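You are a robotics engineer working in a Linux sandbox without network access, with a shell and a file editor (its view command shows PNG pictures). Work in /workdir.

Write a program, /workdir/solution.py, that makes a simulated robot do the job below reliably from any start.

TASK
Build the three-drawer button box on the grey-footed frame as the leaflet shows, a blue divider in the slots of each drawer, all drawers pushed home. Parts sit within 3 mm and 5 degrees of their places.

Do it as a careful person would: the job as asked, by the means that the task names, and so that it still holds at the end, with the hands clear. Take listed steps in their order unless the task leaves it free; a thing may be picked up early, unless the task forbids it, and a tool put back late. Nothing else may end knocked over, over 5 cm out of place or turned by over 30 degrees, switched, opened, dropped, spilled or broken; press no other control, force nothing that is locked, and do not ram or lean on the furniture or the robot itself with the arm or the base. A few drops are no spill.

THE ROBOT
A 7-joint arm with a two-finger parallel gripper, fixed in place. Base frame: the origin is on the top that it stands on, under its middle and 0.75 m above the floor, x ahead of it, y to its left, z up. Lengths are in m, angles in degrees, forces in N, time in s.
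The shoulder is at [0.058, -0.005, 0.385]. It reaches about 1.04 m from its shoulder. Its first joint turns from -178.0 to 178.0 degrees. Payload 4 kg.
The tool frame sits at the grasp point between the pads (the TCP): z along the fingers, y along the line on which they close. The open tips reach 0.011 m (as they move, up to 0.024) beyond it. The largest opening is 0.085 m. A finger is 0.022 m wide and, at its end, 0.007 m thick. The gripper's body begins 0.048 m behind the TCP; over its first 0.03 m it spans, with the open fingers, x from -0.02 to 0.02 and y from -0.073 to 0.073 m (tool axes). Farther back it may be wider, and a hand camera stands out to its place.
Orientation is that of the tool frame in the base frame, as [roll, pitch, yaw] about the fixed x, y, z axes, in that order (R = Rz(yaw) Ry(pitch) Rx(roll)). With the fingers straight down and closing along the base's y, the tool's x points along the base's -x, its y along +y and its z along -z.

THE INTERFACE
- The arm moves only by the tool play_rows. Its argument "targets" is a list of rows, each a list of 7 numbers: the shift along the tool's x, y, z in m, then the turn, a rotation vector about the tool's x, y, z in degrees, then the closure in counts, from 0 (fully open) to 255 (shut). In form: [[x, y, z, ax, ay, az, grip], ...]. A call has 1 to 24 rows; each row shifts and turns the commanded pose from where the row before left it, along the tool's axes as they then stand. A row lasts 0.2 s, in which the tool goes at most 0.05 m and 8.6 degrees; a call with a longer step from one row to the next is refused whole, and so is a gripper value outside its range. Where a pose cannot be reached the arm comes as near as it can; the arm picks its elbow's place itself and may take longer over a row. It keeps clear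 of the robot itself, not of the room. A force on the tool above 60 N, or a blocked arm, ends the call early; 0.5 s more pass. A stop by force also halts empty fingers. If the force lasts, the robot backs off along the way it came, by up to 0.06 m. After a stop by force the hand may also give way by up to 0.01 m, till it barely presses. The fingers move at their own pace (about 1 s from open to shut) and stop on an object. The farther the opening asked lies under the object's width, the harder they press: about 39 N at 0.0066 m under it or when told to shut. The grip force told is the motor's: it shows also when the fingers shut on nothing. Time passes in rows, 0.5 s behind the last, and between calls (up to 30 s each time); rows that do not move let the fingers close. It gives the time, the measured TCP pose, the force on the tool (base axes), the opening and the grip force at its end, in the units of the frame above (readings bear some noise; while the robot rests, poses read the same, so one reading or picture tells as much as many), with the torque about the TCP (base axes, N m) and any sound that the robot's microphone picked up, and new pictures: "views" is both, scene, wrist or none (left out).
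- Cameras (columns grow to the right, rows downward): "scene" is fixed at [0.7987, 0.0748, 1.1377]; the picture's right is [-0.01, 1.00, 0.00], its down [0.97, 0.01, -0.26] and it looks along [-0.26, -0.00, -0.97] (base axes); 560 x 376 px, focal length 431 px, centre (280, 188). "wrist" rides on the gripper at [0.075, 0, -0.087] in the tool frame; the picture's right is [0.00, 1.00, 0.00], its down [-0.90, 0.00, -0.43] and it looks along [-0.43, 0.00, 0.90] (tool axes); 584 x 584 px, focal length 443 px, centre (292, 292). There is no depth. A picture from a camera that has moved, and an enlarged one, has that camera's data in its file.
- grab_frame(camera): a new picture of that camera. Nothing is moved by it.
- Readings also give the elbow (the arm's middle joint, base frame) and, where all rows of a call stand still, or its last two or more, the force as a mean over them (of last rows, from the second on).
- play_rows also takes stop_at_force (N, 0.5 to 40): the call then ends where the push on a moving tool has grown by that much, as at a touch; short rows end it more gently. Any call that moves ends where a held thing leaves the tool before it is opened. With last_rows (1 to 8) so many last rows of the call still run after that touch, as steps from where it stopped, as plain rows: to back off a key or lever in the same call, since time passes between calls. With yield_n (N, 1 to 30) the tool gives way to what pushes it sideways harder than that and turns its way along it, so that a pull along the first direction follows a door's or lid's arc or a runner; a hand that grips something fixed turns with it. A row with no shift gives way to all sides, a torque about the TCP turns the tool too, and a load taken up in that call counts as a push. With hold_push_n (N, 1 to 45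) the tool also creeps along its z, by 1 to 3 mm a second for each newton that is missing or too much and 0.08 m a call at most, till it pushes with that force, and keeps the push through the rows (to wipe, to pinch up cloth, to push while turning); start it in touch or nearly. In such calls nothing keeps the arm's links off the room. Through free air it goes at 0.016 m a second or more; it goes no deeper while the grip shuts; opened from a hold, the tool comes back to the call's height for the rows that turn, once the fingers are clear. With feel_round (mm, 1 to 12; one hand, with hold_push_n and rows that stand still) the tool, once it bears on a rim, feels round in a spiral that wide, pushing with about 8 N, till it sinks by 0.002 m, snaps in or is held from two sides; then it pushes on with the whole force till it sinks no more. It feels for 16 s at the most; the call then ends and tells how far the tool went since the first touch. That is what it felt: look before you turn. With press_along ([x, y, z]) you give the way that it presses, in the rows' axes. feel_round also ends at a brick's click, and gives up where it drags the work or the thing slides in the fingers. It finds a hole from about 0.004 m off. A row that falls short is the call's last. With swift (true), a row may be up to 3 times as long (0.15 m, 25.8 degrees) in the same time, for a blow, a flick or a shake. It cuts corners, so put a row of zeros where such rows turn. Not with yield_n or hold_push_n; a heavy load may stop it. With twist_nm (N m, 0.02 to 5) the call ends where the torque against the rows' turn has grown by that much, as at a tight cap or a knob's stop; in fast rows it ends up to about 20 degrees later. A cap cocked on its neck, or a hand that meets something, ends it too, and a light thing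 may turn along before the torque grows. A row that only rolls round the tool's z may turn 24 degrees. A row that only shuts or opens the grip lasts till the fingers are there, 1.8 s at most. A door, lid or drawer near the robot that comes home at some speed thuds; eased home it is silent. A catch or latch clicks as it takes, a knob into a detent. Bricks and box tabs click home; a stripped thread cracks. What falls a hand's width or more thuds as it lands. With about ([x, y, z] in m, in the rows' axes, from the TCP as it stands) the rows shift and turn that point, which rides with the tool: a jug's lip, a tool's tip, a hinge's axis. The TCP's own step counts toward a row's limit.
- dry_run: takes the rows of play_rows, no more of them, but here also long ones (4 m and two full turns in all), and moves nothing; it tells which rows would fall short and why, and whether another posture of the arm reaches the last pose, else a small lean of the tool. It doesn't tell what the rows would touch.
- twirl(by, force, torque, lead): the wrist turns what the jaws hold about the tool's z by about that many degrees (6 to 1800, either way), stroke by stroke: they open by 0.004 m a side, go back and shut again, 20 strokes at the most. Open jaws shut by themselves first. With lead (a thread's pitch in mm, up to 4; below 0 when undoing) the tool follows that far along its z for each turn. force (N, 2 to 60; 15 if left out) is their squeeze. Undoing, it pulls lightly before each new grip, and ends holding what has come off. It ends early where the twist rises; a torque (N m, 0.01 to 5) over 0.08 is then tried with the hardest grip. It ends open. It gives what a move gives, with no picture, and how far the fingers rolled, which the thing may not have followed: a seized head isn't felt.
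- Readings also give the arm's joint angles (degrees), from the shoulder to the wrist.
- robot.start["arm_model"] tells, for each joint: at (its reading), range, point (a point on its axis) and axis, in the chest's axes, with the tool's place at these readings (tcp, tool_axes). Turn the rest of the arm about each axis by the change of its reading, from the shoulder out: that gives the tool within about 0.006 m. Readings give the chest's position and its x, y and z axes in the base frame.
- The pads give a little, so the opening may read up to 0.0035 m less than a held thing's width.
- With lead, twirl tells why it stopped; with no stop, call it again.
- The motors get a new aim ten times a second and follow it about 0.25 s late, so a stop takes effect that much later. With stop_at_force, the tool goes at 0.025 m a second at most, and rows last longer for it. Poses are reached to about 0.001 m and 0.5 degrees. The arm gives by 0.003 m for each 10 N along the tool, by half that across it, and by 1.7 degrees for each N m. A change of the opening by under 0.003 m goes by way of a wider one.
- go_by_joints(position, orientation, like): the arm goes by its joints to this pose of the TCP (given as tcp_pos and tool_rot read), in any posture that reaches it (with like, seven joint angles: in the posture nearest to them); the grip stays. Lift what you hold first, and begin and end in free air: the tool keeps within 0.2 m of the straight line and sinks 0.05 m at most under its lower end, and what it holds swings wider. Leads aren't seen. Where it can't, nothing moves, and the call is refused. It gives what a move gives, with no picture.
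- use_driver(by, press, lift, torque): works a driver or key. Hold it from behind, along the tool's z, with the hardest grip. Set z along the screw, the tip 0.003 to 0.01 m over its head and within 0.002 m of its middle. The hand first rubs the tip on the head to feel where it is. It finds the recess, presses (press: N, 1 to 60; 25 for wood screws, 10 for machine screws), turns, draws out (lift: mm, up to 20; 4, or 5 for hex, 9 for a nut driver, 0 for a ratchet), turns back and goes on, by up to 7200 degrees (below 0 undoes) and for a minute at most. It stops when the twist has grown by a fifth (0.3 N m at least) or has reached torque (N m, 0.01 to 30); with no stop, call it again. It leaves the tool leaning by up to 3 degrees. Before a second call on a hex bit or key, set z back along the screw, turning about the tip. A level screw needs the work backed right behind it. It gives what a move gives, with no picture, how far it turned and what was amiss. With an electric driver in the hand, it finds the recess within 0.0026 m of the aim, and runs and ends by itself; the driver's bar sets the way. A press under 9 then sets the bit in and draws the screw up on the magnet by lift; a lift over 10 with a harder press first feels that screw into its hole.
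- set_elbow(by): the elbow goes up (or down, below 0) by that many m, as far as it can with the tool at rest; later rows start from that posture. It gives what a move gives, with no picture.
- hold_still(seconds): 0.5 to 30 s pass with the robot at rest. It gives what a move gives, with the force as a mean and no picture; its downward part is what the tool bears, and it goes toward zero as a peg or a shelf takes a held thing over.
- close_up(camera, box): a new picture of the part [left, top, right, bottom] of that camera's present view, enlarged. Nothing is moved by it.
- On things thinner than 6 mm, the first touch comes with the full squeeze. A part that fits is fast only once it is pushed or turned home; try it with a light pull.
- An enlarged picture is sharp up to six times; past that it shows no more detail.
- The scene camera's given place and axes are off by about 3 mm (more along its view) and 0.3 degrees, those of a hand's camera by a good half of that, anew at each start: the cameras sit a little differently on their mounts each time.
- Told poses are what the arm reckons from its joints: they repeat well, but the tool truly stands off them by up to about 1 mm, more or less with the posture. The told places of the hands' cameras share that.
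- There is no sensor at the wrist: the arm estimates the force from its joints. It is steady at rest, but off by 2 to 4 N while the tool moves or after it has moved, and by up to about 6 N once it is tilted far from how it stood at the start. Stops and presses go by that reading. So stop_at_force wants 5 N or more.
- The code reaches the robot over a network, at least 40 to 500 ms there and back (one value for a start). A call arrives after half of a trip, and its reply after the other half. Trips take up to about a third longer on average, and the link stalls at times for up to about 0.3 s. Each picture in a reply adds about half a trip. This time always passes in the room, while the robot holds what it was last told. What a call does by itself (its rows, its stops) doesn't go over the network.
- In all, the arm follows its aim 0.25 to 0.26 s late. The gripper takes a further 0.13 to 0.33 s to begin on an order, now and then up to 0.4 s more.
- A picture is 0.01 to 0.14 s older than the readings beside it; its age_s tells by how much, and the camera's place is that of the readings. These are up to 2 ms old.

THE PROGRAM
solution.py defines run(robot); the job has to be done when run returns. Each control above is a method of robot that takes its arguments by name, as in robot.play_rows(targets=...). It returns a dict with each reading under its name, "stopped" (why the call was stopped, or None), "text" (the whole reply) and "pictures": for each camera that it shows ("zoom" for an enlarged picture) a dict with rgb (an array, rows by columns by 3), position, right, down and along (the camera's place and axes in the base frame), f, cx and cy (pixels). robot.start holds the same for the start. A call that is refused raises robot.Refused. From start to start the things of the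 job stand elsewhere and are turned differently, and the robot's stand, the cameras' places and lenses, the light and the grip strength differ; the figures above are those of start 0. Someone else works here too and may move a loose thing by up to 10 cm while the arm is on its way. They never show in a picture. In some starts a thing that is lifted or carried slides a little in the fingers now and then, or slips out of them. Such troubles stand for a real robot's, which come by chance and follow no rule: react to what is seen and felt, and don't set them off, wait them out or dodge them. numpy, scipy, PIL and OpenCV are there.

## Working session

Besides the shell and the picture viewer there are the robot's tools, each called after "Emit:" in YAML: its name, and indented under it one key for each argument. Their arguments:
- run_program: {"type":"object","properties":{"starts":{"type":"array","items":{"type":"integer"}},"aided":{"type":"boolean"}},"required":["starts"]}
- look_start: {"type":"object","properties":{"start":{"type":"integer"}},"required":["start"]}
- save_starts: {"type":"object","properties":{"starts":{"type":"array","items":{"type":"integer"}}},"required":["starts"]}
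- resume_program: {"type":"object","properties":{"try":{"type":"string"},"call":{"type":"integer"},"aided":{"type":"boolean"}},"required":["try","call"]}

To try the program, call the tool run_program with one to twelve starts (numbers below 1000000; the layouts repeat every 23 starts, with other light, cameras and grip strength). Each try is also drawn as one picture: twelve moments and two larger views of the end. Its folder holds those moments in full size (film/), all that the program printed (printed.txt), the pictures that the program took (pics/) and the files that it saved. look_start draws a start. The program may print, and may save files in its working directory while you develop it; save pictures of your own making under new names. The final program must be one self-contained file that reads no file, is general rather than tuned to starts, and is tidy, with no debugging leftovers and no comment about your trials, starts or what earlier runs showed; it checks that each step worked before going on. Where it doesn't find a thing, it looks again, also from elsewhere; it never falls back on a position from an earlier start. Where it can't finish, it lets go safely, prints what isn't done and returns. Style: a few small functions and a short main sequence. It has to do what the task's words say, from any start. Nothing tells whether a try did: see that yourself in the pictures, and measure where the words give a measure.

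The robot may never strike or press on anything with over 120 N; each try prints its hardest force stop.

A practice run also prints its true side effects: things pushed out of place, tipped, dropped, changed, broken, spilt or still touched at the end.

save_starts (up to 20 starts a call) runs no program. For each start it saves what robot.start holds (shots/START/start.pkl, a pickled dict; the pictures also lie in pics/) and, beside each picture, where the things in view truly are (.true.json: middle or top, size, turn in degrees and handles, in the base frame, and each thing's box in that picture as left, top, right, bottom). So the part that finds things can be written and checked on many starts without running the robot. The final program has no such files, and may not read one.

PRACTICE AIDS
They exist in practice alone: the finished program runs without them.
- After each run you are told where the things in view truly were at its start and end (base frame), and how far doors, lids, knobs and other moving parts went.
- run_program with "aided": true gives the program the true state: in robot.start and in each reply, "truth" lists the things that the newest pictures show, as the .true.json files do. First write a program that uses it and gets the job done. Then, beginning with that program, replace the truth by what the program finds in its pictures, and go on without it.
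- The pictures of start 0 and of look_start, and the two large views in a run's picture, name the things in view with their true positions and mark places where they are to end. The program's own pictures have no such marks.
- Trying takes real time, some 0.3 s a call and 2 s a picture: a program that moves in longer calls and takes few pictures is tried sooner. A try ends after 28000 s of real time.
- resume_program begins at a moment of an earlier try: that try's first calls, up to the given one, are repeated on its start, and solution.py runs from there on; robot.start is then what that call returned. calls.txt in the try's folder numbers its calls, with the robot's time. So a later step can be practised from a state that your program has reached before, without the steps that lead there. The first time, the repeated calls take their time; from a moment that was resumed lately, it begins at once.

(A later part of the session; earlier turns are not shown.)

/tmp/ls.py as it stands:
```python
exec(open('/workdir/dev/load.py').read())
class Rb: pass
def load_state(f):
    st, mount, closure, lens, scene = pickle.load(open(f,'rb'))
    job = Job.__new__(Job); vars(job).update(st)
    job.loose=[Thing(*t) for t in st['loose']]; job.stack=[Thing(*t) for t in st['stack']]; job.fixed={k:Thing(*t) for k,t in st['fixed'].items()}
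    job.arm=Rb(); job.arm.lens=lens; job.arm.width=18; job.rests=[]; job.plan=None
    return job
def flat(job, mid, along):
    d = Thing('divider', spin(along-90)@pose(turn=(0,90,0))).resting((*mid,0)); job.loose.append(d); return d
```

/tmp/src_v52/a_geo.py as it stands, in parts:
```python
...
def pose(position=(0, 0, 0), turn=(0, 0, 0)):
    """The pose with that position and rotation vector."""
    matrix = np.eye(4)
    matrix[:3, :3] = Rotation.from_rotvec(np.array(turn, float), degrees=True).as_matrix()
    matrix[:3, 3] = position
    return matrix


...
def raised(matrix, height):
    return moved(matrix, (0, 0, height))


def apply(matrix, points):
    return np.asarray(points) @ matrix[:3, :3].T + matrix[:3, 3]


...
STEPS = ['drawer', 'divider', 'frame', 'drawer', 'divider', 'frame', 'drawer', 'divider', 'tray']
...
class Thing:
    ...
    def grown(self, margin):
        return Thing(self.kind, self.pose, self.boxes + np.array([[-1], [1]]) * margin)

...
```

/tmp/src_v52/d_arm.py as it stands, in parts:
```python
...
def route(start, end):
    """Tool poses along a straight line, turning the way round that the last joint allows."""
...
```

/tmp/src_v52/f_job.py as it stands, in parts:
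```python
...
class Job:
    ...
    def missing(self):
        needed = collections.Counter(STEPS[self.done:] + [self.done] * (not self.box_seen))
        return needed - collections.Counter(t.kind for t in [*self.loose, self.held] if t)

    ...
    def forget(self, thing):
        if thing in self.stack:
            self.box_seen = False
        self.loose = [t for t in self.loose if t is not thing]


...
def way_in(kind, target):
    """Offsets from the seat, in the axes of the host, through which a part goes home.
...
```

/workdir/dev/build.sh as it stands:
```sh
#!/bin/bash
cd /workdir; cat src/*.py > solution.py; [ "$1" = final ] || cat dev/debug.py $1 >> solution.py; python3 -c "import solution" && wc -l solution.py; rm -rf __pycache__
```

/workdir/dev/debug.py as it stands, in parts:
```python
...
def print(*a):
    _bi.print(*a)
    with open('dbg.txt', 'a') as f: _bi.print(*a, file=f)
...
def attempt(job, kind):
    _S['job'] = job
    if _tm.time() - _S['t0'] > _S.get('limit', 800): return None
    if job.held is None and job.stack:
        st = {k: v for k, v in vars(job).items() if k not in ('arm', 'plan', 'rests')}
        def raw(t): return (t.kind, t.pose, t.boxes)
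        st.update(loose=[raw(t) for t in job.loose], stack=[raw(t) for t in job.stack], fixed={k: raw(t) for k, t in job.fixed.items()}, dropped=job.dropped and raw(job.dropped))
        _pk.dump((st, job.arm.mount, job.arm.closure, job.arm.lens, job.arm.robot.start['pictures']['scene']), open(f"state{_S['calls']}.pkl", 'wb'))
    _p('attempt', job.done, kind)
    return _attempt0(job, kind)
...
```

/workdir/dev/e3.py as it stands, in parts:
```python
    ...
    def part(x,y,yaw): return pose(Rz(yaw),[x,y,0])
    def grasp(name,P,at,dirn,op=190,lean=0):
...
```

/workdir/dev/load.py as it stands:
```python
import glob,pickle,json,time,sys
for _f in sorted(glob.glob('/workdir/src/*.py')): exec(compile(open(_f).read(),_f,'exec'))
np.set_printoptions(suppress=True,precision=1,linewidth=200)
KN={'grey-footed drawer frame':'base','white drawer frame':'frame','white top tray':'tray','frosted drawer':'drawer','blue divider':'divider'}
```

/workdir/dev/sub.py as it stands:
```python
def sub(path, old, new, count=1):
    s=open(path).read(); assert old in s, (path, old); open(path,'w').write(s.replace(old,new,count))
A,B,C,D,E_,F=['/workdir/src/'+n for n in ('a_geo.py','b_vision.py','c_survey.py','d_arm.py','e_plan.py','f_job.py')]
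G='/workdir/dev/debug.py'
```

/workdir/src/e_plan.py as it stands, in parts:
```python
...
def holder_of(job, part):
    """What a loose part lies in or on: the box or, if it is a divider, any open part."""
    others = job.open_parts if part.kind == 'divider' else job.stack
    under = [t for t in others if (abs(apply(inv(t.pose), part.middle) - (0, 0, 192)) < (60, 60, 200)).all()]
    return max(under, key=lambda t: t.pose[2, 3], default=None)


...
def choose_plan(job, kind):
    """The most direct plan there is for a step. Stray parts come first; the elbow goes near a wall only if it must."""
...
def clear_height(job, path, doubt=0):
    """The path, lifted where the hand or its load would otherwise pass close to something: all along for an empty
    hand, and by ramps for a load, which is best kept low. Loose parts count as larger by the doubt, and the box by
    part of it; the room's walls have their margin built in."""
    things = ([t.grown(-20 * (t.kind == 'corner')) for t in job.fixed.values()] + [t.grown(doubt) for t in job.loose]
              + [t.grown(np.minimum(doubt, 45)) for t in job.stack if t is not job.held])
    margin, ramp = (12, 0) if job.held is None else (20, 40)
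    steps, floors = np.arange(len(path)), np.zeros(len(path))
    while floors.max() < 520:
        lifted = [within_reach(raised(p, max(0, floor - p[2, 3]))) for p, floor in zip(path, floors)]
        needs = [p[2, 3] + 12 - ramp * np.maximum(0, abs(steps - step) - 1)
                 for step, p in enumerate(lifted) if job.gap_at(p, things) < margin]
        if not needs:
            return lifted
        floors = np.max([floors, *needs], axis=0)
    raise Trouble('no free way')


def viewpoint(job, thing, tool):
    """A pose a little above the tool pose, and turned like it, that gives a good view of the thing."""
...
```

```bash
cd /workdir && cat > /tmp/ed.py <<'E'
exec(open('/workdir/dev/sub.py').read())
sub(E_, '''    others = job.open_parts if part.kind == 'divider' else job.stack
    under = [t for t in others if (abs(apply(inv(t.pose), part.middle) - (0, 0, 192)) < (60, 60, 200)).all()]
    return max(under, key=lambda t: t.pose[2, 3], default=None)
''','''    def bears(thing):
        x, y, z = apply(inv(thing.pose), part.middle)
        return max(abs(x), abs(y)) < 60 and z > -8

    others = job.open_parts if part.kind == 'divider' else job.stack
    return max(filter(bears, others), key=lambda t: t.pose[2, 3], default=None)
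''')
sub(E_, '''              + [t.grown(np.minimum(doubt, 45)) for t in job.stack if t is not job.held])''',
'''              + [t.grown(np.minimum(doubt, 45)) for t in job.stack if t is not job.held])''')
E
python3 /tmp/ed.py; cat > /tmp/tp.py <<'E'
exec(open('/tmp/ls.py').read())
ns={}
for f in sorted(glob.glob('/tmp/src_v52/*.py')): exec(open(f).read(),ns)
for s in (141,132,135):
  for f in sorted(glob.glob(f'/workdir/runs/052_start{s}/state*.pkl'),key=lambda f:int(f.split('state')[1][:-4])):
    job=load_state(f)
    if job.missing(): continue
    plan=choose_plan(job,STEPS[job.done])
    if not plan.part or plan.target.host is None: continue
    job.forget(plan.part); job.held=plan.part; job.grip=inv(plan.grasp.closed); job.arm.width=3
    start=raised(plan.part.pose@plan.grasp.closed,20); t=plan.target
    tool=t.host.pose@way_in(plan.part.kind,t)[0]@t.seat@inv(job.grip)
    goal=viewpoint(job,t.host,raised(tool,-10)); R=route(start,goal)
    t0=time.time(); new=clear_height(job,R,(100,100,0)); t1=time.time(); old=ns['clear_height'](job,R,(100,100,0))
    print(s,job.done,plan.part.kind,'old',int(old[0][2,3]),int(old[-1][2,3]),'goal',int(goal[2,3]),'new',[int(p[2,3]) for p in new],f'{t1-t0:.1f}s')
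E
python3 /tmp/tp.py; python3 /tmp/ttip.py; sed -i "s/_S.get('limit', 800)/_S.get('limit', 1100)/" dev/debug.py; dev/build.sh; awk 'length>120' src/*.py
```

```text
141 1 divider old 146 146 goal 132 new [121, 121, 121, 121, 133, 139, 145, 145, 145, 144, 144] 0.1s
141 2 frame old 132 165 goal 165 new [130, 135, 135, 135, 134, 134, 134, 133, 133, 133, 133, 133, 133, 132, 137, 143, 148, 154, 159, 165] 0.2s
141 2 frame old 131 165 goal 165 new [130, 135, 135, 135, 134, 134, 134, 133, 133, 133, 132, 132, 132, 132, 137, 143, 148, 154, 159, 165] 0.2s
141 3 drawer old 195 195 goal 186 new [136, 176, 184, 184, 184, 190, 190, 190, 187, 187, 192, 192, 192, 189, 189] 0.1s
141 4 divider old 181 181 goal 176 new [141, 181, 181, 183, 183, 185, 185, 188, 188] 0.1s
141 5 frame old 178 185 goal 185 new [187, 187, 182, 182, 185, 185, 185, 181, 181, 183, 183, 183, 186, 186, 186, 182, 182, 185] 0.2s
141 6 drawer old 242 242 goal 236 new [209, 221, 234, 234, 234, 234, 235, 235, 235, 235, 235, 235, 236, 236, 236] 0.2s
132 1 divider old 141 141 goal 128 new [107, 115, 122, 130, 137, 137, 137, 140, 140] 0.0s
132 2 frame old 131 135 goal 135 new [130, 136, 136, 136, 136, 136, 136, 136, 136, 136, 135, 135, 135, 135] 0.1s
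132 3 drawer old 194 216 goal 216 new [190, 192, 192, 192, 182, 184, 184, 186, 186, 188, 202, 216] 0.1s
132 4 divider old 189 189 goal 178 new [114, 114, 114, 118, 158, 192, 192, 192, 191, 191, 190] 0.1s
132 5 frame old 182 217 goal 217 new [98, 98, 130, 170, 181, 181, 181, 181, 181, 181, 181, 193, 205, 217] 0.1s
132 6 drawer old 243 243 goal 237 new [112, 112, 112, 112, 113, 125, 159, 199, 236, 236, 236, 236, 236, 236, 237] 0.1s
132 7 divider old 237 237 goal 232 new [117, 117, 98, 118, 158, 198, 238, 238, 241, 241, 244, 244] 0.1s
132 8 tray old 231 231 goal 230 new [51, 64, 77, 107, 147, 187, 227, 227, 227, 227, 228, 228, 229, 229, 230] 0.1s
135 1 divider old 139 139 goal 126 new [113, 113, 112, 135, 135, 135, 134, 139, 139, 139, 138, 138] 0.1s
135 2 frame old 131 135 goal 135 new [127, 127, 129, 136, 136, 136, 131, 131, 133, 133, 133, 135] 0.1s
135 3 drawer old 194 194 goal 187 new [184, 184, 184, 189, 189, 189, 185, 185, 190, 190, 190, 194, 194, 194, 190, 190] 0.2s
135 4 divider old 187 187 goal 176 new [110, 110, 110, 132, 172, 182, 182, 182, 190, 190, 190, 188] 0.1s
135 5 frame old 182 187 goal 187 new [143, 172, 172, 188, 188, 188, 185, 185, 181, 181, 186, 186, 186, 182, 182, 187] 0.1s
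135 6 drawer old 252 252 goal 245 new [127, 127, 127, 129, 169, 209, 249, 249, 253, 253, 253, 253] 0.1s
135 7 divider old 237 237 goal 228 new [81, 83, 101, 141, 181, 221, 235, 235, 238, 238, 240, 240] 0.1s
135 8 tray old 220 227 goal 227 new [52, 58, 64, 70, 76, 82, 88, 94, 100, 106, 112, 118, 147, 187, 227, 227, 227, 227, 227, 227, 227, 227, 227, 227, 227, 227, 227, 227, 227, 227] 0.3s
120 z 218 low 209 at [714.1 147. ] wall 554 leaf 287 any 90 bare 1.00 1.2s r 678 bend -112
122 z 230 low 221 at [678.1 257.6] wall 555 leaf 309 any 39 bare 0.99 1.2s r 678 bend -111
123 z 218 low 205 at [686.1 261.7] wall 401 leaf 124 any 36 bare 0.90 1.1s r 678 bend -112
124 z 230 low 221 at [463.7 532.5] wall 568 leaf 306 any 87 bare 0.99 1.2s r 678 bend -111
126 z 182 low 165 at [631.2 380.8] wall 575 leaf 290 any -2 bare 0.66 1.2s r 678 bend -112
127 z 230 low 221 at [472.2 526. ] wall 555 leaf 315 any 50 bare 0.94 1.2s r 678 bend -111
128 z 230 low 221 at [567.3 468.5] wall 216 leaf 54 any 41 bare 0.94 1.2s r 700 bend -107
129 z 230 low 217 at [439.5 560.7] wall 582 leaf 296 any 103 bare 1.00 1.1s r 678 bend -111
130 z 170 low 161 at [697.7 267.6] wall 434 leaf 174 any 13 bare 0.84 1.2s r 700 bend -109
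131 z 218 low 205 at [532.1 485.8] wall 604 leaf 373 any 51 bare 0.54 1.2s r 678 bend -112
1798 solution.py
```

Emit:
run_program:
  starts: [138,141,142,143,144,145,146,147,148,149,150,151]

```text
start 138: the program ran to its end; ended at 668 s after 308 calls; force stops 0; side effects: none; picture: runs/053_start138/film.png
truly, at the start (base frame, m): grey-footed drawer frame middle [0.453, 0.131, 0.033], turned -33.0 degrees; white drawer frame middle [0.282, 0.015, 0.029], turned 152.0 degrees; white drawer frame middle [0.251, -0.193, 0.029], turned 133.0 degrees; white top tray middle [0.077, -0.293, 0.013], turned -152.0 degrees; frosted drawer middle [0.649, 0.378, 0.022], turned -132.0 degrees; blue divider middle [0.535, 0.25, 0.025], turned 45.0 degrees; frosted drawer middle [0.565, -0.033, 0.022], turned -59.0 degrees; blue divider middle [0.564, 0.278, 0.025], turned 45.0 degrees; frosted drawer middle [0.709, 0.15, 0.022], turned 7.0 degrees; blue divider middle [0.592, 0.306, 0.025], turned 45.0 degrees
truly, at the end (base frame, m): grey-footed drawer frame middle [0.454, 0.133, 0.033], turned -33.0 degrees; white drawer frame middle [0.453, 0.132, 0.137], turned -33.0 degrees; white drawer frame middle [0.453, 0.132, 0.087], turned -33.0 degrees; white top tray middle [0.453, 0.131, 0.171], turned 147.0 degrees; frosted drawer middle [0.448, 0.123, 0.134], turned -33.0 degrees; blue divider middle [0.453, 0.131, 0.134], turned -33.0 degrees; frosted drawer middle [0.448, 0.123, 0.084], turned -33.0 degrees; frosted drawer middle [0.448, 0.123, 0.034], turned -33.0 degrees; leaflet middle [0.29, 0.372, 0.133], turned 57.0 degrees
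Step 7: stopped in row 9: the held thing left the tool; the commanded pose is now the measured one
Step 7: the drawer has moved in the fingers

start 141: the program ran to its end; ended at 745 s after 365 calls; force stops 0; side effects: none; picture: runs/053_start141/film.png
truly, at the start (base frame, m): grey-footed drawer frame middle [0.428, 0.248, 0.033], turned 158.0 degrees; white drawer frame middle [0.298, 0.115, 0.029], turned 35.0 degrees; white drawer frame middle [0.484, 0.016, 0.029], turned 16.0 degrees; white top tray middle [0.29, -0.166, 0.013], turned 97.0 degrees; frosted drawer middle [0.565, 0.429, 0.022], turned 55.0 degrees; blue divider middle [0.677, 0.462, 0.025], turned 45.0 degrees; frosted drawer middle [0.702, 0.293, 0.022], turned -145.0 degrees; blue divider middle [0.705, 0.49, 0.025], turned 45.0 degrees; frosted drawer middle [0.629, 0.143, 0.022], turned 58.0 degrees; blue divider middle [0.733, 0.518, 0.025], turned 45.0 degrees; leaflet middle [0.404, 0.594, 0.133], turned 39.0 degrees
truly, at the end (base frame, m): grey-footed drawer frame middle [0.427, 0.247, 0.033], turned 158.0 degrees; white drawer frame middle [0.428, 0.248, 0.137], turned 158.0 degrees; white drawer frame middle [0.428, 0.249, 0.087], turned 158.0 degrees; white top tray middle [0.428, 0.248, 0.171], turned 158.0 degrees; frosted drawer middle [0.432, 0.258, 0.134], turned 158.0 degrees; leaflet middle [0.404, 0.594, 0.133], turned 39.0 degrees
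Step 3: the frame has moved in the fingers
Step 3: the frame has moved in the fingers
Step 8: stopped in row 10: the held thing left the tool; the commanded pose is now the measured one
Step 9: stopped in row 14: the held thing left the tool; the commanded pose is now the measured one

start 142: the program ran to its end; ended at 544 s after 284 calls; force stops 0; side effects: none; picture: runs/053_start142/film.png
truly, at the start (base frame, m): grey-footed drawer frame middle [0.392, 0.12, 0.033], turned -108.0 degrees; white drawer frame middle [0.268, -0.062, 0.029], turned 17.0 degrees; white drawer frame middle [0.437, -0.124, 0.029], turned 44.0 degrees; white top tray middle [0.146, -0.268, 0.013], turned -76.0 degrees; frosted drawer middle [0.493, 0.266, 0.022], turned 50.0 degrees; blue divider middle [0.606, 0.32, 0.025], turned 45.0 degrees; frosted drawer middle [0.653, 0.133, 0.022], turned 52.0 degrees; blue divider middle [0.634, 0.349, 0.025], turned 45.0 degrees; frosted drawer middle [0.789, 0.265, 0.022], turned 100.0 degrees; blue divider middle [0.662, 0.377, 0.025], turned 45.0 degrees
truly, at the end (base frame, m): grey-footed drawer frame middle [0.393, 0.119, 0.033], turned -108.0 degrees; white drawer frame middle [0.391, 0.12, 0.137], turned -108.0 degrees; white drawer frame middle [0.391, 0.12, 0.087], turned -108.0 degrees; white top tray middle [0.392, 0.12, 0.171], turned 72.0 degrees; frosted drawer middle [0.382, 0.124, 0.134], turned -108.0 degrees; leaflet middle [0.293, 0.393, 0.133], turned 48.0 degrees
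Step 7: stopped in row 10: the held thing left the tool; the commanded pose is now the measured one

start 143: the program ran to its end; ended at 667 s after 334 calls; force stops 0; side effects: none; picture: runs/053_start143/film.png
truly, at the start (base frame, m): grey-footed drawer frame middle [0.36, 0.121, 0.033], turned 37.0 degrees; white drawer frame middle [0.221, -0.052, 0.029], turned 43.0 degrees; white drawer frame middle [0.373, -0.114, 0.029], turned 137.0 degrees; white top tray middle [0.266, -0.25, 0.013], turned 126.0 degrees; frosted drawer middle [0.512, 0.248, 0.022], turned -98.0 degrees; blue divider middle [0.606, 0.32, 0.025], turned 45.0 degrees; frosted drawer middle [0.548, -0.028, 0.022], turned -33.0 degrees; blue divider middle [0.634, 0.349, 0.025], turned 45.0 degrees; frosted drawer middle [0.814, 0.335, 0.022], turned 135.0 degrees; blue divider middle [0.663, 0.377, 0.025], turned 45.0 degrees; leaflet middle [0.312, 0.396, 0.133], turned 36.0 degrees
truly, at the end (base frame, m): grey-footed drawer frame middle [0.359, 0.122, 0.033], turned 36.0 degrees; white drawer frame middle [0.36, 0.121, 0.137], turned 36.0 degrees; white drawer frame middle [0.36, 0.121, 0.087], turned 36.0 degrees; white top tray middle [0.36, 0.121, 0.171], turned -144.0 degrees; frosted drawer middle [0.367, 0.113, 0.084], turned 36.0 degrees; frosted drawer middle [0.367, 0.113, 0.034], turned 36.0 degrees; blue divider middle [0.361, 0.121, 0.084], turned -144.0 degrees; frosted drawer middle [0.365, 0.112, 0.134], turned 36.0 degrees; blue divider middle [0.36, 0.119, 0.134], turned 36.0 degrees; leaflet middle [0.312, 0.396, 0.133], turned 36.0 degrees
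Step 1: the drawer has moved in the fingers
Step 1: stopped in row 8: the held thing left the tool; the commanded pose is now the measured one
Step 1: the drawer has moved in the fingers
Step 4: stopped in row 7: the held thing left the tool; the commanded pose is now the measured one

start 144: the program ran to its end; ended at 533 s after 299 calls; force stops 0; side effects: none; picture: runs/053_start144/film.png
truly, at the start (base frame, m): grey-footed drawer frame middle [0.386, 0.148, 0.033], turned 132.0 degrees; white drawer frame middle [0.268, 0.005, 0.029], turned 48.0 degrees; white drawer frame middle [0.401, -0.147, 0.029], turned 118.0 degrees; white top tray middle [0.21, -0.254, 0.013], turned 65.0 degrees; frosted drawer middle [0.542, 0.224, 0.022], turned 118.0 degrees; blue divider middle [0.606, 0.32, 0.025], turned 45.0 degrees; frosted drawer middle [0.523, -0.034, 0.022], turned -152.0 degrees; blue divider middle [0.634, 0.349, 0.025], turned 45.0 degrees; frosted drawer middle [0.773, 0.25, 0.022], turned 169.0 degrees; blue divider middle [0.662, 0.377, 0.025], turned 45.0 degrees
truly, at the end (base frame, m): grey-footed drawer frame middle [0.385, 0.155, 0.033], turned 138.0 degrees; white drawer frame middle [0.386, 0.157, 0.137], turned 138.0 degrees; white drawer frame middle [0.386, 0.156, 0.087], turned 138.0 degrees; white top tray middle [0.386, 0.157, 0.171], turned 138.0 degrees; frosted drawer middle [0.394, 0.164, 0.084], turned 138.0 degrees; frosted drawer middle [0.393, 0.164, 0.134], turned 138.0 degrees; leaflet middle [0.288, 0.431, 0.133], turned 44.0 degrees
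Step 7: the drawer has moved in the fingers

start 145: the program ran to its end; ended at 483 s after 266 calls; force stops 0; side effects: none; picture: runs/053_start145/film.png
truly, at the start (base frame, m): grey-footed drawer frame middle [0.439, 0.035, 0.033], turned -118.0 degrees; white drawer frame middle [0.282, 0.152, 0.029], turned -84.0 degrees; white drawer frame middle [0.306, -0.125, 0.029], turned 128.0 degrees; white top tray middle [0.109, -0.225, 0.013], turned 85.0 degrees; frosted drawer middle [0.4, 0.283, 0.022], turned 54.0 degrees; blue divider middle [0.535, 0.391, 0.025], turned 45.0 degrees; frosted drawer middle [0.629, 0.177, 0.022], turned 82.0 degrees; blue divider middle [0.563, 0.419, 0.025], turned 45.0 degrees; frosted drawer middle [0.757, 0.387, 0.022], turned -27.0 degrees; blue divider middle [0.592, 0.448, 0.025], turned 45.0 degrees
truly, at the end (base frame, m): grey-footed drawer frame middle [0.44, 0.033, 0.033], turned -118.0 degrees; white drawer frame middle [0.439, 0.034, 0.137], turned -118.0 degrees; white drawer frame middle [0.438, 0.034, 0.087], turned -118.0 degrees; white top tray middle [0.439, 0.034, 0.171], turned -118.0 degrees; frosted drawer middle [0.43, 0.039, 0.084], turned -118.0 degrees; frosted drawer middle [0.43, 0.039, 0.134], turned -118.0 degrees

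start 146: the program ran to its end; ended at 531 s after 213 calls; force stops 0; side effects: none; picture: runs/053_start146/film.png
truly, at the start (base frame, m): grey-footed drawer frame middle [0.537, 0.243, 0.033], turned -172.0 degrees; white drawer frame middle [0.767, 0.118, 0.029], turned 156.0 degrees; white drawer frame middle [0.569, 0.411, 0.029], turned -81.0 degrees; white top tray middle [0.794, 0.375, 0.013], turned -138.0 degrees; frosted drawer middle [0.37, 0.176, 0.022], turned 90.0 degrees; blue divider middle [0.245, 0.202, 0.025], turned 180.0 degrees; frosted drawer middle [0.35, 0.372, 0.022], turned -68.0 degrees; blue divider middle [0.205, 0.202, 0.025], turned 180.0 degrees; frosted drawer middle [0.096, 0.368, 0.022], turned -75.0 degrees; blue divider middle [0.165, 0.202, 0.025], turned 180.0 degrees; leaflet middle [0.414, -0.067, 0.133], turned -168.0 degrees
truly, at the end (base frame, m): grey-footed drawer frame middle [0.537, 0.241, 0.033], turned -172.0 degrees; white drawer frame middle [0.767, 0.118, 0.029], turned 156.0 degrees; white drawer frame middle [0.569, 0.411, 0.029], turned -81.0 degrees; white top tray middle [0.794, 0.375, 0.013], turned -138.0 degrees; frosted drawer middle [0.37, 0.176, 0.022], turned 90.0 degrees; blue divider middle [0.284, 0.199, 0.002], turned 179.0 degrees; frosted drawer middle [0.535, 0.253, 0.034], turned -172.0 degrees; blue divider middle [0.123, 0.411, 0.002], turned 44.0 degrees; frosted drawer middle [0.272, 0.345, 0.022], turned -11.0 degrees; blue divider middle [0.165, 0.203, 0.025], turned -180.0 degrees
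Step 1: the drawer has moved in the fingers
Step 2: stopped in row 6: the held thing left the tool; the commanded pose is now the measured one
Step 2: stopped in row 3: the held thing left the tool; the commanded pose is now the measured one
No divider can be taken as things lie
Step 2: stopped in row 1: the held thing left the tool; the commanded pose is now the measured one
Step 2: stopped in row 1: the held thing left the tool; the commanded pose is now the measured one
No divider can be taken as things lie
Step 2: the divider is out of reach
No divider can be taken as things lie
Step 2: the divider is out of reach
Not done: divider, frame, drawer, divider, frame, drawer, divider, tray

start 147: the program ran to its end; ended at 645 s after 331 calls; force stops 0; side effects: none; picture: runs/053_start147/film.png
truly, at the start (base frame, m): grey-footed drawer frame middle [0.275, 0.317, 0.033], turned -72.0 degrees; white drawer frame middle [0.266, 0.133, 0.029], turned -10.0 degrees; white drawer frame middle [0.452, 0.216, 0.029], turned 101.0 degrees; white top tray middle [0.29, -0.051, 0.013], turned 68.0 degrees; frosted drawer middle [0.266, 0.503, 0.022], turned 111.0 degrees; blue divider middle [0.252, 0.655, 0.025], turned 90.0 degrees; frosted drawer middle [0.44, 0.515, 0.022], turned -18.0 degrees; blue divider middle [0.252, 0.695, 0.025], turned 90.0 degrees; frosted drawer middle [0.394, 0.743, 0.022], turned -9.0 degrees; blue divider middle [0.252, 0.735, 0.025], turned 90.0 degrees
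truly, at the end (base frame, m): grey-footed drawer frame middle [0.278, 0.318, 0.033], turned -71.0 degrees; white drawer frame middle [0.277, 0.317, 0.137], turned -71.0 degrees; white drawer frame middle [0.276, 0.318, 0.087], turned -71.0 degrees; white top tray middle [0.277, 0.318, 0.171], turned -72.0 degrees; frosted drawer middle [0.267, 0.315, 0.134], turned -71.0 degrees
Step 1: the drawer has moved in the fingers
Step 7: the fingers met something on the way to the drawer
Step 7: the drawer is not where it was
Step 9: stopped in row 10: the held thing left the tool; the commanded pose is now the measured one

start 148: the program ran to its end; ended at 584 s after 297 calls; force stops 0; side effects: none; picture: runs/053_start148/film.png
truly, at the start (base frame, m): grey-footed drawer frame middle [0.38, 0.095, 0.033], turned 18.0 degrees; white drawer frame middle [0.241, -0.051, 0.029], turned 62.0 degrees; white drawer frame middle [0.443, -0.124, 0.029], turned 54.0 degrees; white top tray middle [0.126, -0.308, 0.013], turned -107.0 degrees; frosted drawer middle [0.494, 0.222, 0.022], turned 40.0 degrees; blue divider middle [0.606, 0.32, 0.025], turned 45.0 degrees; frosted drawer middle [0.563, 0.005, 0.022], turned -160.0 degrees; blue divider middle [0.634, 0.349, 0.025], turned 45.0 degrees; frosted drawer middle [0.724, 0.214, 0.022], turned -53.0 degrees; blue divider middle [0.662, 0.377, 0.025], turned 45.0 degrees; leaflet middle [0.396, 0.413, 0.133], turned 47.0 degrees
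truly, at the end (base frame, m): grey-footed drawer frame middle [0.379, 0.097, 0.033], turned 18.0 degrees; white drawer frame middle [0.38, 0.096, 0.137], turned 18.0 degrees; white drawer frame middle [0.38, 0.096, 0.087], turned 18.0 degrees; white top tray middle [0.38, 0.096, 0.171], turned 18.0 degrees; frosted drawer middle [0.384, 0.086, 0.084], turned 18.0 degrees; frosted drawer middle [0.383, 0.087, 0.134], turned 18.0 degrees; frosted drawer middle [0.382, 0.086, 0.034], turned 18.0 degrees; leaflet middle [0.396, 0.413, 0.133], turned 47.0 degrees
Step 9: the tray has moved in the fingers

start 149: the program ran to its end; ended at 702 s after 349 calls; force stops 0; side effects: none; picture: runs/053_start149/film.png
truly, at the start (base frame, m): grey-footed drawer frame middle [0.616, 0.125, 0.033], turned 6.0 degrees; white drawer frame middle [0.824, 0.132, 0.029], turned 173.0 degrees; white drawer frame middle [0.693, 0.309, 0.029], turned -135.0 degrees; white top tray middle [0.951, 0.325, 0.013], turned -33.0 degrees; frosted drawer middle [0.436, 0.157, 0.022], turned 3.0 degrees; blue divider middle [0.295, 0.152, 0.025], turned 180.0 degrees; frosted drawer middle [0.485, 0.349, 0.022], turned -178.0 degrees; blue divider middle [0.255, 0.152, 0.025], turned 180.0 degrees; frosted drawer middle [0.257, 0.331, 0.022], turned 118.0 degrees; blue divider middle [0.215, 0.152, 0.025], turned 180.0 degrees; leaflet middle [0.515, -0.119, 0.133], turned -164.0 degrees
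truly, at the end (base frame, m): grey-footed drawer frame middle [0.616, 0.127, 0.033], turned 6.0 degrees; white drawer frame middle [0.616, 0.126, 0.137], turned 6.0 degrees; white drawer frame middle [0.616, 0.126, 0.087], turned 6.0 degrees; white top tray middle [0.616, 0.126, 0.171], turned 6.0 degrees; frosted drawer middle [0.617, 0.116, 0.084], turned 6.0 degrees; blue divider middle [0.615, 0.125, 0.034], turned 6.0 degrees; frosted drawer middle [0.617, 0.116, 0.134], turned 6.0 degrees; blue divider middle [0.616, 0.125, 0.084], turned 6.0 degrees; frosted drawer middle [0.616, 0.115, 0.034], turned 6.0 degrees; blue divider middle [0.617, 0.125, 0.134], turned -174.0 degrees; leaflet middle [0.515, -0.119, 0.133], turned -164.0 degrees
Step 6: the frame has moved in the fingers
Step 9: the tray lies otherwise than it seemed
Step 9: the tray did not go home
Step 9: the tray did not go home
Step 9: the tray did not go home

start 150: the program ran to its end; ended at 747 s after 406 calls; force stops 0; side effects: none; picture: runs/053_start150/film.png
truly, at the start (base frame, m): grey-footed drawer frame middle [0.4, 0.295, 0.033], turned 99.0 degrees; white drawer frame middle [0.2, 0.078, 0.029], turned 102.0 degrees; white drawer frame middle [0.393, 0.099, 0.029], turned 178.0 degrees; white top tray middle [0.428, -0.111, 0.013], turned -63.0 degrees; frosted drawer middle [0.256, 0.485, 0.022], turned 90.0 degrees; blue divider middle [0.252, 0.605, 0.025], turned 90.0 degrees; frosted drawer middle [0.425, 0.482, 0.022], turned 177.0 degrees; blue divider middle [0.252, 0.645, 0.025], turned 90.0 degrees; frosted drawer middle [0.416, 0.7, 0.022], turned 154.0 degrees; blue divider middle [0.252, 0.685, 0.025], turned 90.0 degrees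; leaflet middle [0.048, 0.455, 0.133], turned 98.0 degrees
truly, at the end (base frame, m): grey-footed drawer frame middle [0.399, 0.294, 0.033], turned 99.0 degrees; white drawer frame middle [0.401, 0.294, 0.137], turned 99.0 degrees; white drawer frame middle [0.401, 0.294, 0.087], turned 99.0 degrees; white top tray middle [0.401, 0.295, 0.171], turned 99.0 degrees; frosted drawer middle [0.41, 0.297, 0.084], turned 99.0 degrees; frosted drawer middle [0.411, 0.295, 0.034], turned 99.0 degrees; frosted drawer middle [0.411, 0.297, 0.134], turned 99.0 degrees
Step 3: the frame did not go home
Step 3: the frame did not go home
Step 3: the frame did not go home
Step 7: the drawer has moved in the fingers
Step 9: stopped in row 1: the held thing left the tool; the commanded pose is now the measured one
Step 9: the tray has moved in the fingers
Step 9: stopped in row 9: the held thing left the tool; the commanded pose is now the measured one

start 151: the program ran to its end; ended at 571 s after 300 calls; force stops 0; side effects: none; picture: runs/053_start151/film.png
truly, at the start (base frame, m): grey-footed drawer frame middle [0.383, 0.143, 0.033], turned -51.0 degrees; white drawer frame middle [0.297, 0.001, 0.029], turned 38.0 degrees; white drawer frame middle [0.448, -0.086, 0.029], turned -148.0 degrees; white top tray middle [0.155, -0.174, 0.013], turned -146.0 degrees; frosted drawer middle [0.49, 0.309, 0.022], turned 145.0 degrees; blue divider middle [0.606, 0.32, 0.025], turned 45.0 degrees; frosted drawer middle [0.594, 0.098, 0.022], turned -163.0 degrees; blue divider middle [0.634, 0.349, 0.025], turned 45.0 degrees; frosted drawer middle [0.768, 0.216, 0.022], turned 59.0 degrees; blue divider middle [0.662, 0.377, 0.025], turned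 45.0 degrees
truly, at the end (base frame, m): grey-footed drawer frame middle [0.387, 0.144, 0.033], turned -50.0 degrees; white drawer frame middle [0.385, 0.143, 0.137], turned -51.0 degrees; white drawer frame middle [0.385, 0.143, 0.087], turned -50.0 degrees; white top tray middle [0.385, 0.144, 0.171], turned -51.0 degrees; frosted drawer middle [0.378, 0.137, 0.084], turned -50.0 degrees; frosted drawer middle [0.378, 0.136, 0.034], turned -50.0 degrees; frosted drawer middle [0.378, 0.137, 0.134], turned -51.0 degrees; leaflet middle [0.282, 0.361, 0.133], turned 43.0 degrees
Step 3: the frame is not where it was
```

```bash
cd /workdir; cut -c1-200 runs/053_start146/dbg.txt | awk '/attempt 1 divider/{f=1} f' | grep -v 'identify.*share 0\.[0-5]\|has_foot\| free ' | head -120
```

```text
[ 119.1 c55] attempt 1 divider
[ 119.1 c55] fetch divider [239.  198.2   6. ] yaw 179.96 tilt 0.00,0.00 at [-0.  -3.6 43. ] down [-0.  -0.3 -1. ] roll 0 w 3 dip 0 cost 3.8 joints [ 35.2  43.3   9.8  93.4  -9.6  43.9 -13. ]
[ 129.4 c59]    v19 sight divider share 0.97 n 173 d [-6.3 -3.9 -0.7] [0.1, 0.11, 0.17] [245.3 202.1   5.3] yaw -179.86 tilt -0.11,0.10
[ 129.4 c59]    v19 refresh rack share 0.77 n 173 d [-6.3 -4.  -0.6] [-0.04, -0.04, 0.08] [205.4 202.2  -0.6] yaw -179.96 tilt 0.04,-0.04
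[ 129.4 c59]    fetch error divider 7.6 [-6.3 -3.9 -0.7] [0.1 0.1 0.2]
[ 134.4 c61]    ease 42 left [-0.  -0.2 -0.6] [-0.1  0.2  0.1] F [-3.0, 0.2, 0.1]
[ 137.4 c63] insert divider pull 0 misses 0 w 2.9 joints [ 57.5  45.6   0.6 126.9  21.6  21.8  11.9]
[ 139.8 c64]    STOP stopped in row 6: the held thing left the tool; the commande [-1.8, 0.4, 1.2] [0.2956, 0.2212, 0.1161] [50.1, 39.4, -2.5, 120.1, 20.2, 33.1, 21.0]
Step 2: stopped in row 6: the held thing left the tool; the commanded pose is now the measured one
[ 139.8 c64] recover put_back False w 0.0
[ 142.5 c66] attempt 1 divider
[ 142.5 c66] survey {'divider': 1}
[ 146.8 c70]    v21 fallen divider share 0.92 surplus 102 blue 0.98 mid [284.7 199.6   2.4] low -0.8 up [-1.0, 0.01, 0.06]
[ 146.8 c70] fetch divider [199.  198.2   6. ] yaw 179.96 tilt 0.00,0.00 at [-0.  -3.6 43. ] down [-0.  -0.3 -1. ] roll 0 w 3 dip 0 cost 3.6 joints [ 45.4  21.6  -8.4 113.2  14.   57.4  29.1]
[ 155.6 c73]    v22 sight divider share 0.98 n 172 d [-6.5 -4.2 -0.4] [0.1, 0.1, 0.15] [205.6 202.4   5.6] yaw -179.89 tilt -0.10,0.10
[ 155.6 c73]    fetch error divider 7.9 [-6.5 -4.2 -0.4] [0.1 0.1 0.1]
[ 160.8 c75]    ease 42 left [-0.4 -0.6  0.2] [ 0.2 -0.1  0.2] F [-0.8, 1.1, 1.2]
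[ 163.7 c77] insert divider pull 0 misses 0 w 2.6 joints [ 63.3  45.3   0.3 130.5  20.8  18.9   6.8]
[ 170.2 c80]    v23 in_hand divider share 0.68 n 146 d [ 6.6 -0.1  2.2] [-0.62, 2.12, 0.21] SLID [123.5   nan 186. ]
[ 170.2 c80]    v23 sight base share 0.89 n 264 d [-0.1  0.2 -0.4] [-0.05, 0.1, 0.01] [538.3 244.6   7.9] yaw -171.76 tilt -0.27,0.06
[ 170.2 c80]    v23 refresh drawer share 0.95 n 356 d [-0.8 -0.2 -0.1] [0.02, -0.04, 0.01] [538.9 245.8  11.8] yaw -171.75 tilt -0.23,0.08
[ 174.8 c83]    v24 in_hand divider share 0.77 n 103 d [-2.  -0.4 -0.8] [-0.69, -0.7, 0.03] SLID [134.5   nan 174. ]
[ 174.8 c83]    v24 refresh drawer share 0.95 n 356 d [ 0.4  0.  -0.2] [-0.09, -0.02, 0.01] [538.5 245.7  11.6] yaw -171.74 tilt -0.22,-0.01
[ 176.6 c84]    STOP stopped in row 3: the held thing left the tool; the commande [-0.3, -0.3, 0.9] [0.538, 0.2396, 0.1015] [28.7, 55.2, -7.0, 80.1, 20.2, 53.1, 51.7]
Step 2: stopped in row 3: the held thing left the tool; the commanded pose is now the measured one
[ 176.6 c84] recover put_back False w 0.0
[ 179.0 c86] attempt 1 divider
[ 179.0 c86] survey {'divider': 1}
[ 183.4 c90]    v26 search_inside divider share 0.33 n 186 d [ 7.9 -5.4  0.4] [-0.01, -0.02, 4.94] [529.9 250.   14.9] yaw -166.80 tilt -0.20,-0.00
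No divider can be taken as things lie
[ 183.4 c90] tip_out drawer [537.2 254.6  33.1]
[ 183.4 c90] fetch drawer [538.5 245.7  11.6] yaw -171.74 tilt -0.22,-0.01 at [ 27.  -56.5  52.3] down [-0.5 -0.1 -0.9] roll 0 w 3 dip 0 cost 19.8 joints [27.4 43.9 -9.6 74.5 17.9 69.7 56. ]
[ 193.1 c94]    v27 sight drawer share 0.73 n 356 d [ 0.2 -0.6  0.5] [-0.02, -0.11, -0.04] [538.2 246.3  12.1] yaw -171.78 tilt -0.11,-0.03
[ 193.1 c94]    v27 fallen drawer share 0.74 surplus 95 blue 0.12 mid [536.9 255.1  33.6] low 11.9 up [-0.0, -0.0, 1.0]
[ 193.1 c94]    fetch error drawer 0.9 [ 0.2 -0.6  0.5] [-0.  -0.1 -0. ]
[ 198.3 c96]    ease 30 left [-0.2 -0.3 -0.4] [ 0.  0. -0.] F [-1.1, 1.3, 1.7]
[ 200.9 c98]    v28 fetch drawer share 0.87 n 171 d [ 0. -0.  0.] [-0.03, -0.0, 0.01] [538.1 246.5  12.2] yaw -171.89 tilt -0.11,0.03
[ 200.9 c98]    v28 fetch drawer share 0.79 n 182 d [ 0.1 -0.   0. ] [0.01, -0.18, 0.01] [538.  246.5  12. ] yaw -171.91 tilt 0.07,0.02
[ 221.6 c108] REFUSED go_by_joints it found no way there; nothing moved
[ 249.4 c120]    v30 identify divider share 0.79 surplus -8 blue 0.40 n 220 [298.2 189.5   6. ] yaw 0.28 tilt 0.19,-0.00
[ 249.4 c120]    v30 fallen divider share 0.90 surplus 62 blue 0.91 mid [276.5 200.8  18.6] low 17.0 up [-1.0, -0.0, -0.0]
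[ 249.4 c120] insert drawer pull 4 misses 0 w 2.9 joints [26.9 62.8  0.9 45.2 -0.9 71.9  0.6]
[ 256.6 c123]    v31 in_hand drawer share 0.93 n 144 d [-0.8  0.1  1.5] [-0.01, -0.71, -0.14] SLID 
[ 256.6 c123]    v31 sight base share 0.86 n 154 d [ 0.7  0.8 -0.1] [-0.1, -0.15, 0.0] [537.7 243.7   7.8] yaw -171.76 tilt -0.12,-0.04
[ 261.5 c126]    v32 in_hand drawer share 0.97 n 142 d [ 2.7 -0.  -0.2] [0.16, -3.75, 0.08] SLID 
[ 274.2 c131]    ease 53 left [ 0.8 -1.6 -1.5] [ 0.4 -0.  -0.3] F [-0.7, 4.1, 1.8]
[ 275.1 c132]    v33 in_hand drawer share 0.98 n 141 d [-0.  -0.2 -0. ] [-0.54, -0.0, 0.1]  
[ 275.1 c132]    insert error drawer 2.5 [ 0.4 -0.1  1.2] [1.  0.1 0. ]
[ 275.1 c132] let_go [537.1 244.7  13. ] yaw -171.72 tilt -0.27,0.93 joints [ 29.2  70.3   0.3  54.7  -8.7  79.  -17.5] ideal [ 29.5  70.8   0.   53.3   0.   79.6 -21.3]
[ 281.1 c136]    v34 sight drawer share 0.78 n 413 d [ 0.   0.1 -1.1] [-0.68, 0.13, 0.17] [537.1 244.6  11.9] yaw -171.55 tilt -0.39,0.24
[ 281.1 c136]    v34 fallen drawer share 0.85 surplus 140 blue 0.08 mid [536.  253.6  33.4] low 11.7 up [0.0, -0.0, 1.0]
[ 281.1 c136]    v34 refresh base share 0.81 n 245 d [0.3 0.1 0.1] [0.01, -0.02, 0.1] [537.4 243.6   7.8] yaw -171.66 tilt -0.10,-0.03
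[ 281.1 c136]    confirm error drawer 0.3 [-0.1 -0.2 -0. ] [-0.  -0.   0.1]
[ 281.1 c136] attempt 1 divider
[ 281.1 c136] fetch drawer [106.8 369.2  -0. ] yaw -75.63 tilt -0.11,0.14 at [-53.5   0.   44. ] down [ 0.  0. -1.] roll 0 w 3 dip 0 cost 13.7 joints [ 24.   68.7   1.2  45.   -7.   90.8 -13.8] DETOUR
[ 305.3 c140]    v35 sight drawer share 0.87 n 360 d [-3.7 -1.9 -0.2] [-0.18, 0.15, 0.36] [104.1 372.3  -0.2] yaw -75.27 tilt -0.25,-0.04
[ 305.3 c140]    fetch error drawer 4.6 [-3.7 -1.9 -0.2] [-0.2  0.1  0.4]
[ 310.3 c142]    ease 42 left [-0.2 -0.3 -0.2] [0.3 0.2 0.4] F [-2.2, -0.7, 2.0]
[ 312.8 c144]    v36 fetch drawer share 0.96 n 117 d [ 0.  -0.1  0. ] [-0.53, -0.0, -0.21] [104.6 371.9   0.4] yaw -74.69 tilt 0.53,-0.04
[ 312.8 c144]    v36 fetch drawer share 0.94 n 135 d [ 0.2 -0.   0.1] [0.04, -0.1, 0.13] [104.5 372.    0.3] yaw -74.81 tilt 0.48,-0.14
[ 314.5 c145] set_down w 2.9
[ 319.9 c148]    STOP stopped in row 1: the held thing left the tool; the commande [-2.7, 0.0, 1.2] [0.2441, 0.3561, 0.08] [51.2, 46.1, -16.0, 115.1, 30.2, 23.0, -0.7]
Step 2: stopped in row 1: the held thing left the tool; the commanded pose is now the measured one
[ 319.9 c148] recover put_back False w 0.0
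[ 322.6 c150] attempt 1 divider
[ 322.6 c150] survey {'drawer': 1}
[ 326.1 c152]    elbow [47.6, 28.5, -20.4, 110.1, 13.6, 43.9, 14.3]
[ 328.4 c155]    v38 identify drawer share 0.91 surplus 192 blue 0.00 n 464 [274.7 355.   -0.1] yaw -11.36 tilt 0.30,0.07
[ 328.4 c155] fetch divider [159.  198.3   6. ] yaw 179.96 tilt 0.00,0.00 at [ -0.  -41.9  48.7] down [-0.  -0.7 -0.7] roll 0 w 3 dip 0 cost 11.5 joints [ 47.6  28.5 -20.4 110.1  13.7  43.9  14.3]
[ 337.4 c158]    v39 sight divider share 0.96 n 169 d [-6.  -3.6 -0.7] [0.02, -0.0, 0.27] [165.  201.8   5.3] yaw -179.77 tilt 0.00,0.02
[ 337.4 c158]    fetch error divider 7.2 [-6.  -3.6 -0.7] [ 0.  -0.   0.3]
[ 342.2 c160]    ease 30 left [-0.4 -0.3 -0.5] [ 0.2 -0.   0. ] F [-2.6, 1.6, 1.3]
[ 345.5 c162] insert divider pull 0 misses 0 w 0.0 joints [70.8 61.7 -9.9 99.  18.2 66.2 -3.3]
[ 346.8 c163]    STOP stopped in row 1: the held thing left the tool; the commande [-3.0, 0.7, -0.2] [0.1655, 0.2448, 0.075] [70.8, 61.6, -9.9, 99.0, 18.3, 66.3, -3.3]
Step 2: stopped in row 1: the held thing left the tool; the commanded pose is now the measured one
[ 346.8 c163] recover put_back False w 0.0
[ 349.5 c165] attempt 1 divider
[ 349.5 c165] survey {'divider': 1}
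[ 353.9 c169]    v41 fallen divider share 0.58 surplus -22 blue 0.00 mid [367.2  65.3  16.1] low -13.6 up [-0.86, -0.42, 0.29]
[ 357.7 c171]    v43 identify divider share 0.61 surplus -9 blue 0.00 n 169 [257.3 212.9   6. ] yaw -0.12 tilt 0.00,0.00
[ 357.7 c171]    v43 fallen divider share 0.86 surplus -1 blue 0.84 mid [278.4 201.2  19.4] low 17.9 up [-1.0, -0.0, -0.0]
[ 357.7 c172]    v44 fallen divider share 0.64 surplus 41 blue 0.94 mid [636.5 234.3  36.3] low 6.2 up [-0.85, 0.53, 0.0]
No divider can be taken as things lie
[ 395.7 c175]    v45 sight divider share 0.77 n 100 d [2.5 0.5 0.2] [0.11, -0.0, 0.01] [303.4 198.8  -1.2] yaw -171.86 tilt -57.18,0.57
[ 395.7 c175]    v45 fallen divider share 0.75 surplus 21 blue 0.96 mid [285.6 199.7   2.7] low 1.1 up [-1.0, 0.0, -0.0]
[ 395.7 c175]    make_way error divider 2.6 [-1.5 -0.5 -0.8] [-1.3  3.6 -0.4]
[ 395.7 c175] drag [285.6 199.7   2.7] up [-1.  0. -0.] along -89
Step 2: the divider is out of reach
[ 395.7 c175] recover put_back False w 17.9
[ 397.8 c176] attempt 1 divider
[ 397.8 c176] survey {'divider': 1}
[ 402.4 c180]    v47 identify divider share 0.62 surplus 22 blue 0.02 n 157 [305.9 192.1   5.4] yaw 179.79 tilt 0.07,-0.00
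[ 402.4 c180]    v47 fallen divider share 0.84 surplus 49 blue 0.93 mid [284.8 199.6   2.5] low 0.9 up [-1.0, -0.0, 0.0]
No divider can be taken as things lie
[ 437.4 c183]    v48 sight divider share 0.96 n 139 d [16.2  1.3 -7.9] [1.11, 0.0, 0.02] [303.4 199.6   2.4] yaw 88.36 tilt -57.30,-0.08
[ 437.4 c183]    v48 fallen divider share 0.97 surplus 48 blue 0.99 mid [284.3 199.7   1.8] low 0.3 up [-1.0, 0.0, 0.0]
[ 437.4 c183]    make_way error divider 19.1 [16.8  1.5 -7.8] [ 1.1 -0.   0.1]
[ 445.0 c186]    v49 sight divider share 0.91 n 219 d [ -4.1 -11.1   1.8] [0.53, -0.35, -0.07] [648.8 217.6  33.9] yaw -178.33 tilt -48.66,30.25
[ 445.0 c186]    v49 fallen divider share 0.95 surplus 110 blue 0.98 mid [647.3 236.4  32.8] low 0.9 up [-0.83, 0.55, -0.02]
[ 445.0 c186]    v49 refresh frame share 0.94 n 168 d [-5.5 -5.7  0. ] [0.02, 0.2, 0.05] [768.5 117.8   0. ] yaw 155.91 tilt -0.20,0.02
[ 445.0 c186]    make_way error divider 12.2 [ -3.2 -10.9   1.7] [0.6 1.4 1.7]
[ 452.5 c189]    v50 sight divider share 0.82 n 131 d [-0.3  0.2 -0.2] [-0.06, -0.01, -0.03] [265.5 200.2   2.7] yaw -82.14 tilt -57.30,-0.07
[ 452.5 c189]    make_way error divider 0.5 [-0.3  0.2 -0.2] [-0.1 -0.  -0. ]
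[ 452.5 c189] drag [284.5 199.9   2.8] up [-1. -0.  0.] along 89
Step 2: the divider is out of reach
[ 452.5 c189] recover put_back False w 17.9
[ 454.3 c190] attempt 1 divider
[ 454.3 c190] survey {'divider': 1}
[ 458.8 c194]    v52 fallen divider share 0.80 surplus -6 blue 0.89 mid [284.8 200.3   6.7] low 5.1 up [-1.0, -0.0, 0.0]
[ 458.8 c195]    v53 identify divider share 0.73 surplus 60 blue 0.75 n 215 [166.2 203.    6.1] yaw -179.65 tilt 0.02,0.13
[ 458.8 c195]    v53 fallen divider share 0.99 surplus 119 blue 0.87 mid [144.2 195.1  -1.1] low -19.2 up [-0.44, -0.01, 0.9]
[ 458.8 c195] fetch divider [648.2 217.5  33.2] yaw -175.21 tilt -47.66,31.77 at [-22.6   7.   19. ] down [-0.1 -0.  -1. ] roll 0 w 38 dip 0 cost 9.7 joints [ 44.3  13.7  -7.6 125.4   2.5  40.9 -11.5]
[ 497.5 c198]    v54 sight divider share 0.93 n 210 d [ 0.4 -0.2 -0.7] [-0.38, 0.04, 0.07] [648.1 216.8  32.8] yaw -175.15 tilt -47.62,31.84
[ 497.5 c198]    v54 fallen divider share 0.93 surplus 101 blue 0.98 mid [646.9 235.8  32. ] low 0.3 up [-0.83, 0.55, 0.02]
[ 497.5 c198]    fetch error divider 2.0 [ 1.7 -0.2 -0.6] [-0.4 -2.5  0. ]
[ 504.4 c201]    ease 33 left [ 0.1 -0.   0.2] [ 0.2 -0.  -0. ] F [-2.3, 0.2, 2.0]
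[ 509.2 c204] set_down w 38.1
[ 516.9 c207]    elbow [87.2, 42.3, 15.1, 107.3, 16.3, 39.5, -122.0]
[ 526.8 c210]    STOP stopped in row 7: the force on the tool changed by as much a [-3.8, -2.0, 1.5] [0.1195, 0.4151, 0.0256] [104.3, 64.6, 15.0, 88.0, 6.9, 52.1, -145.3]
[ 526.8 c210]    ease 119 left [ 0.8  0.6 -4.9] [-0.  -0.1 -0.1] F [-3.8, -2.0, 1.5]
```

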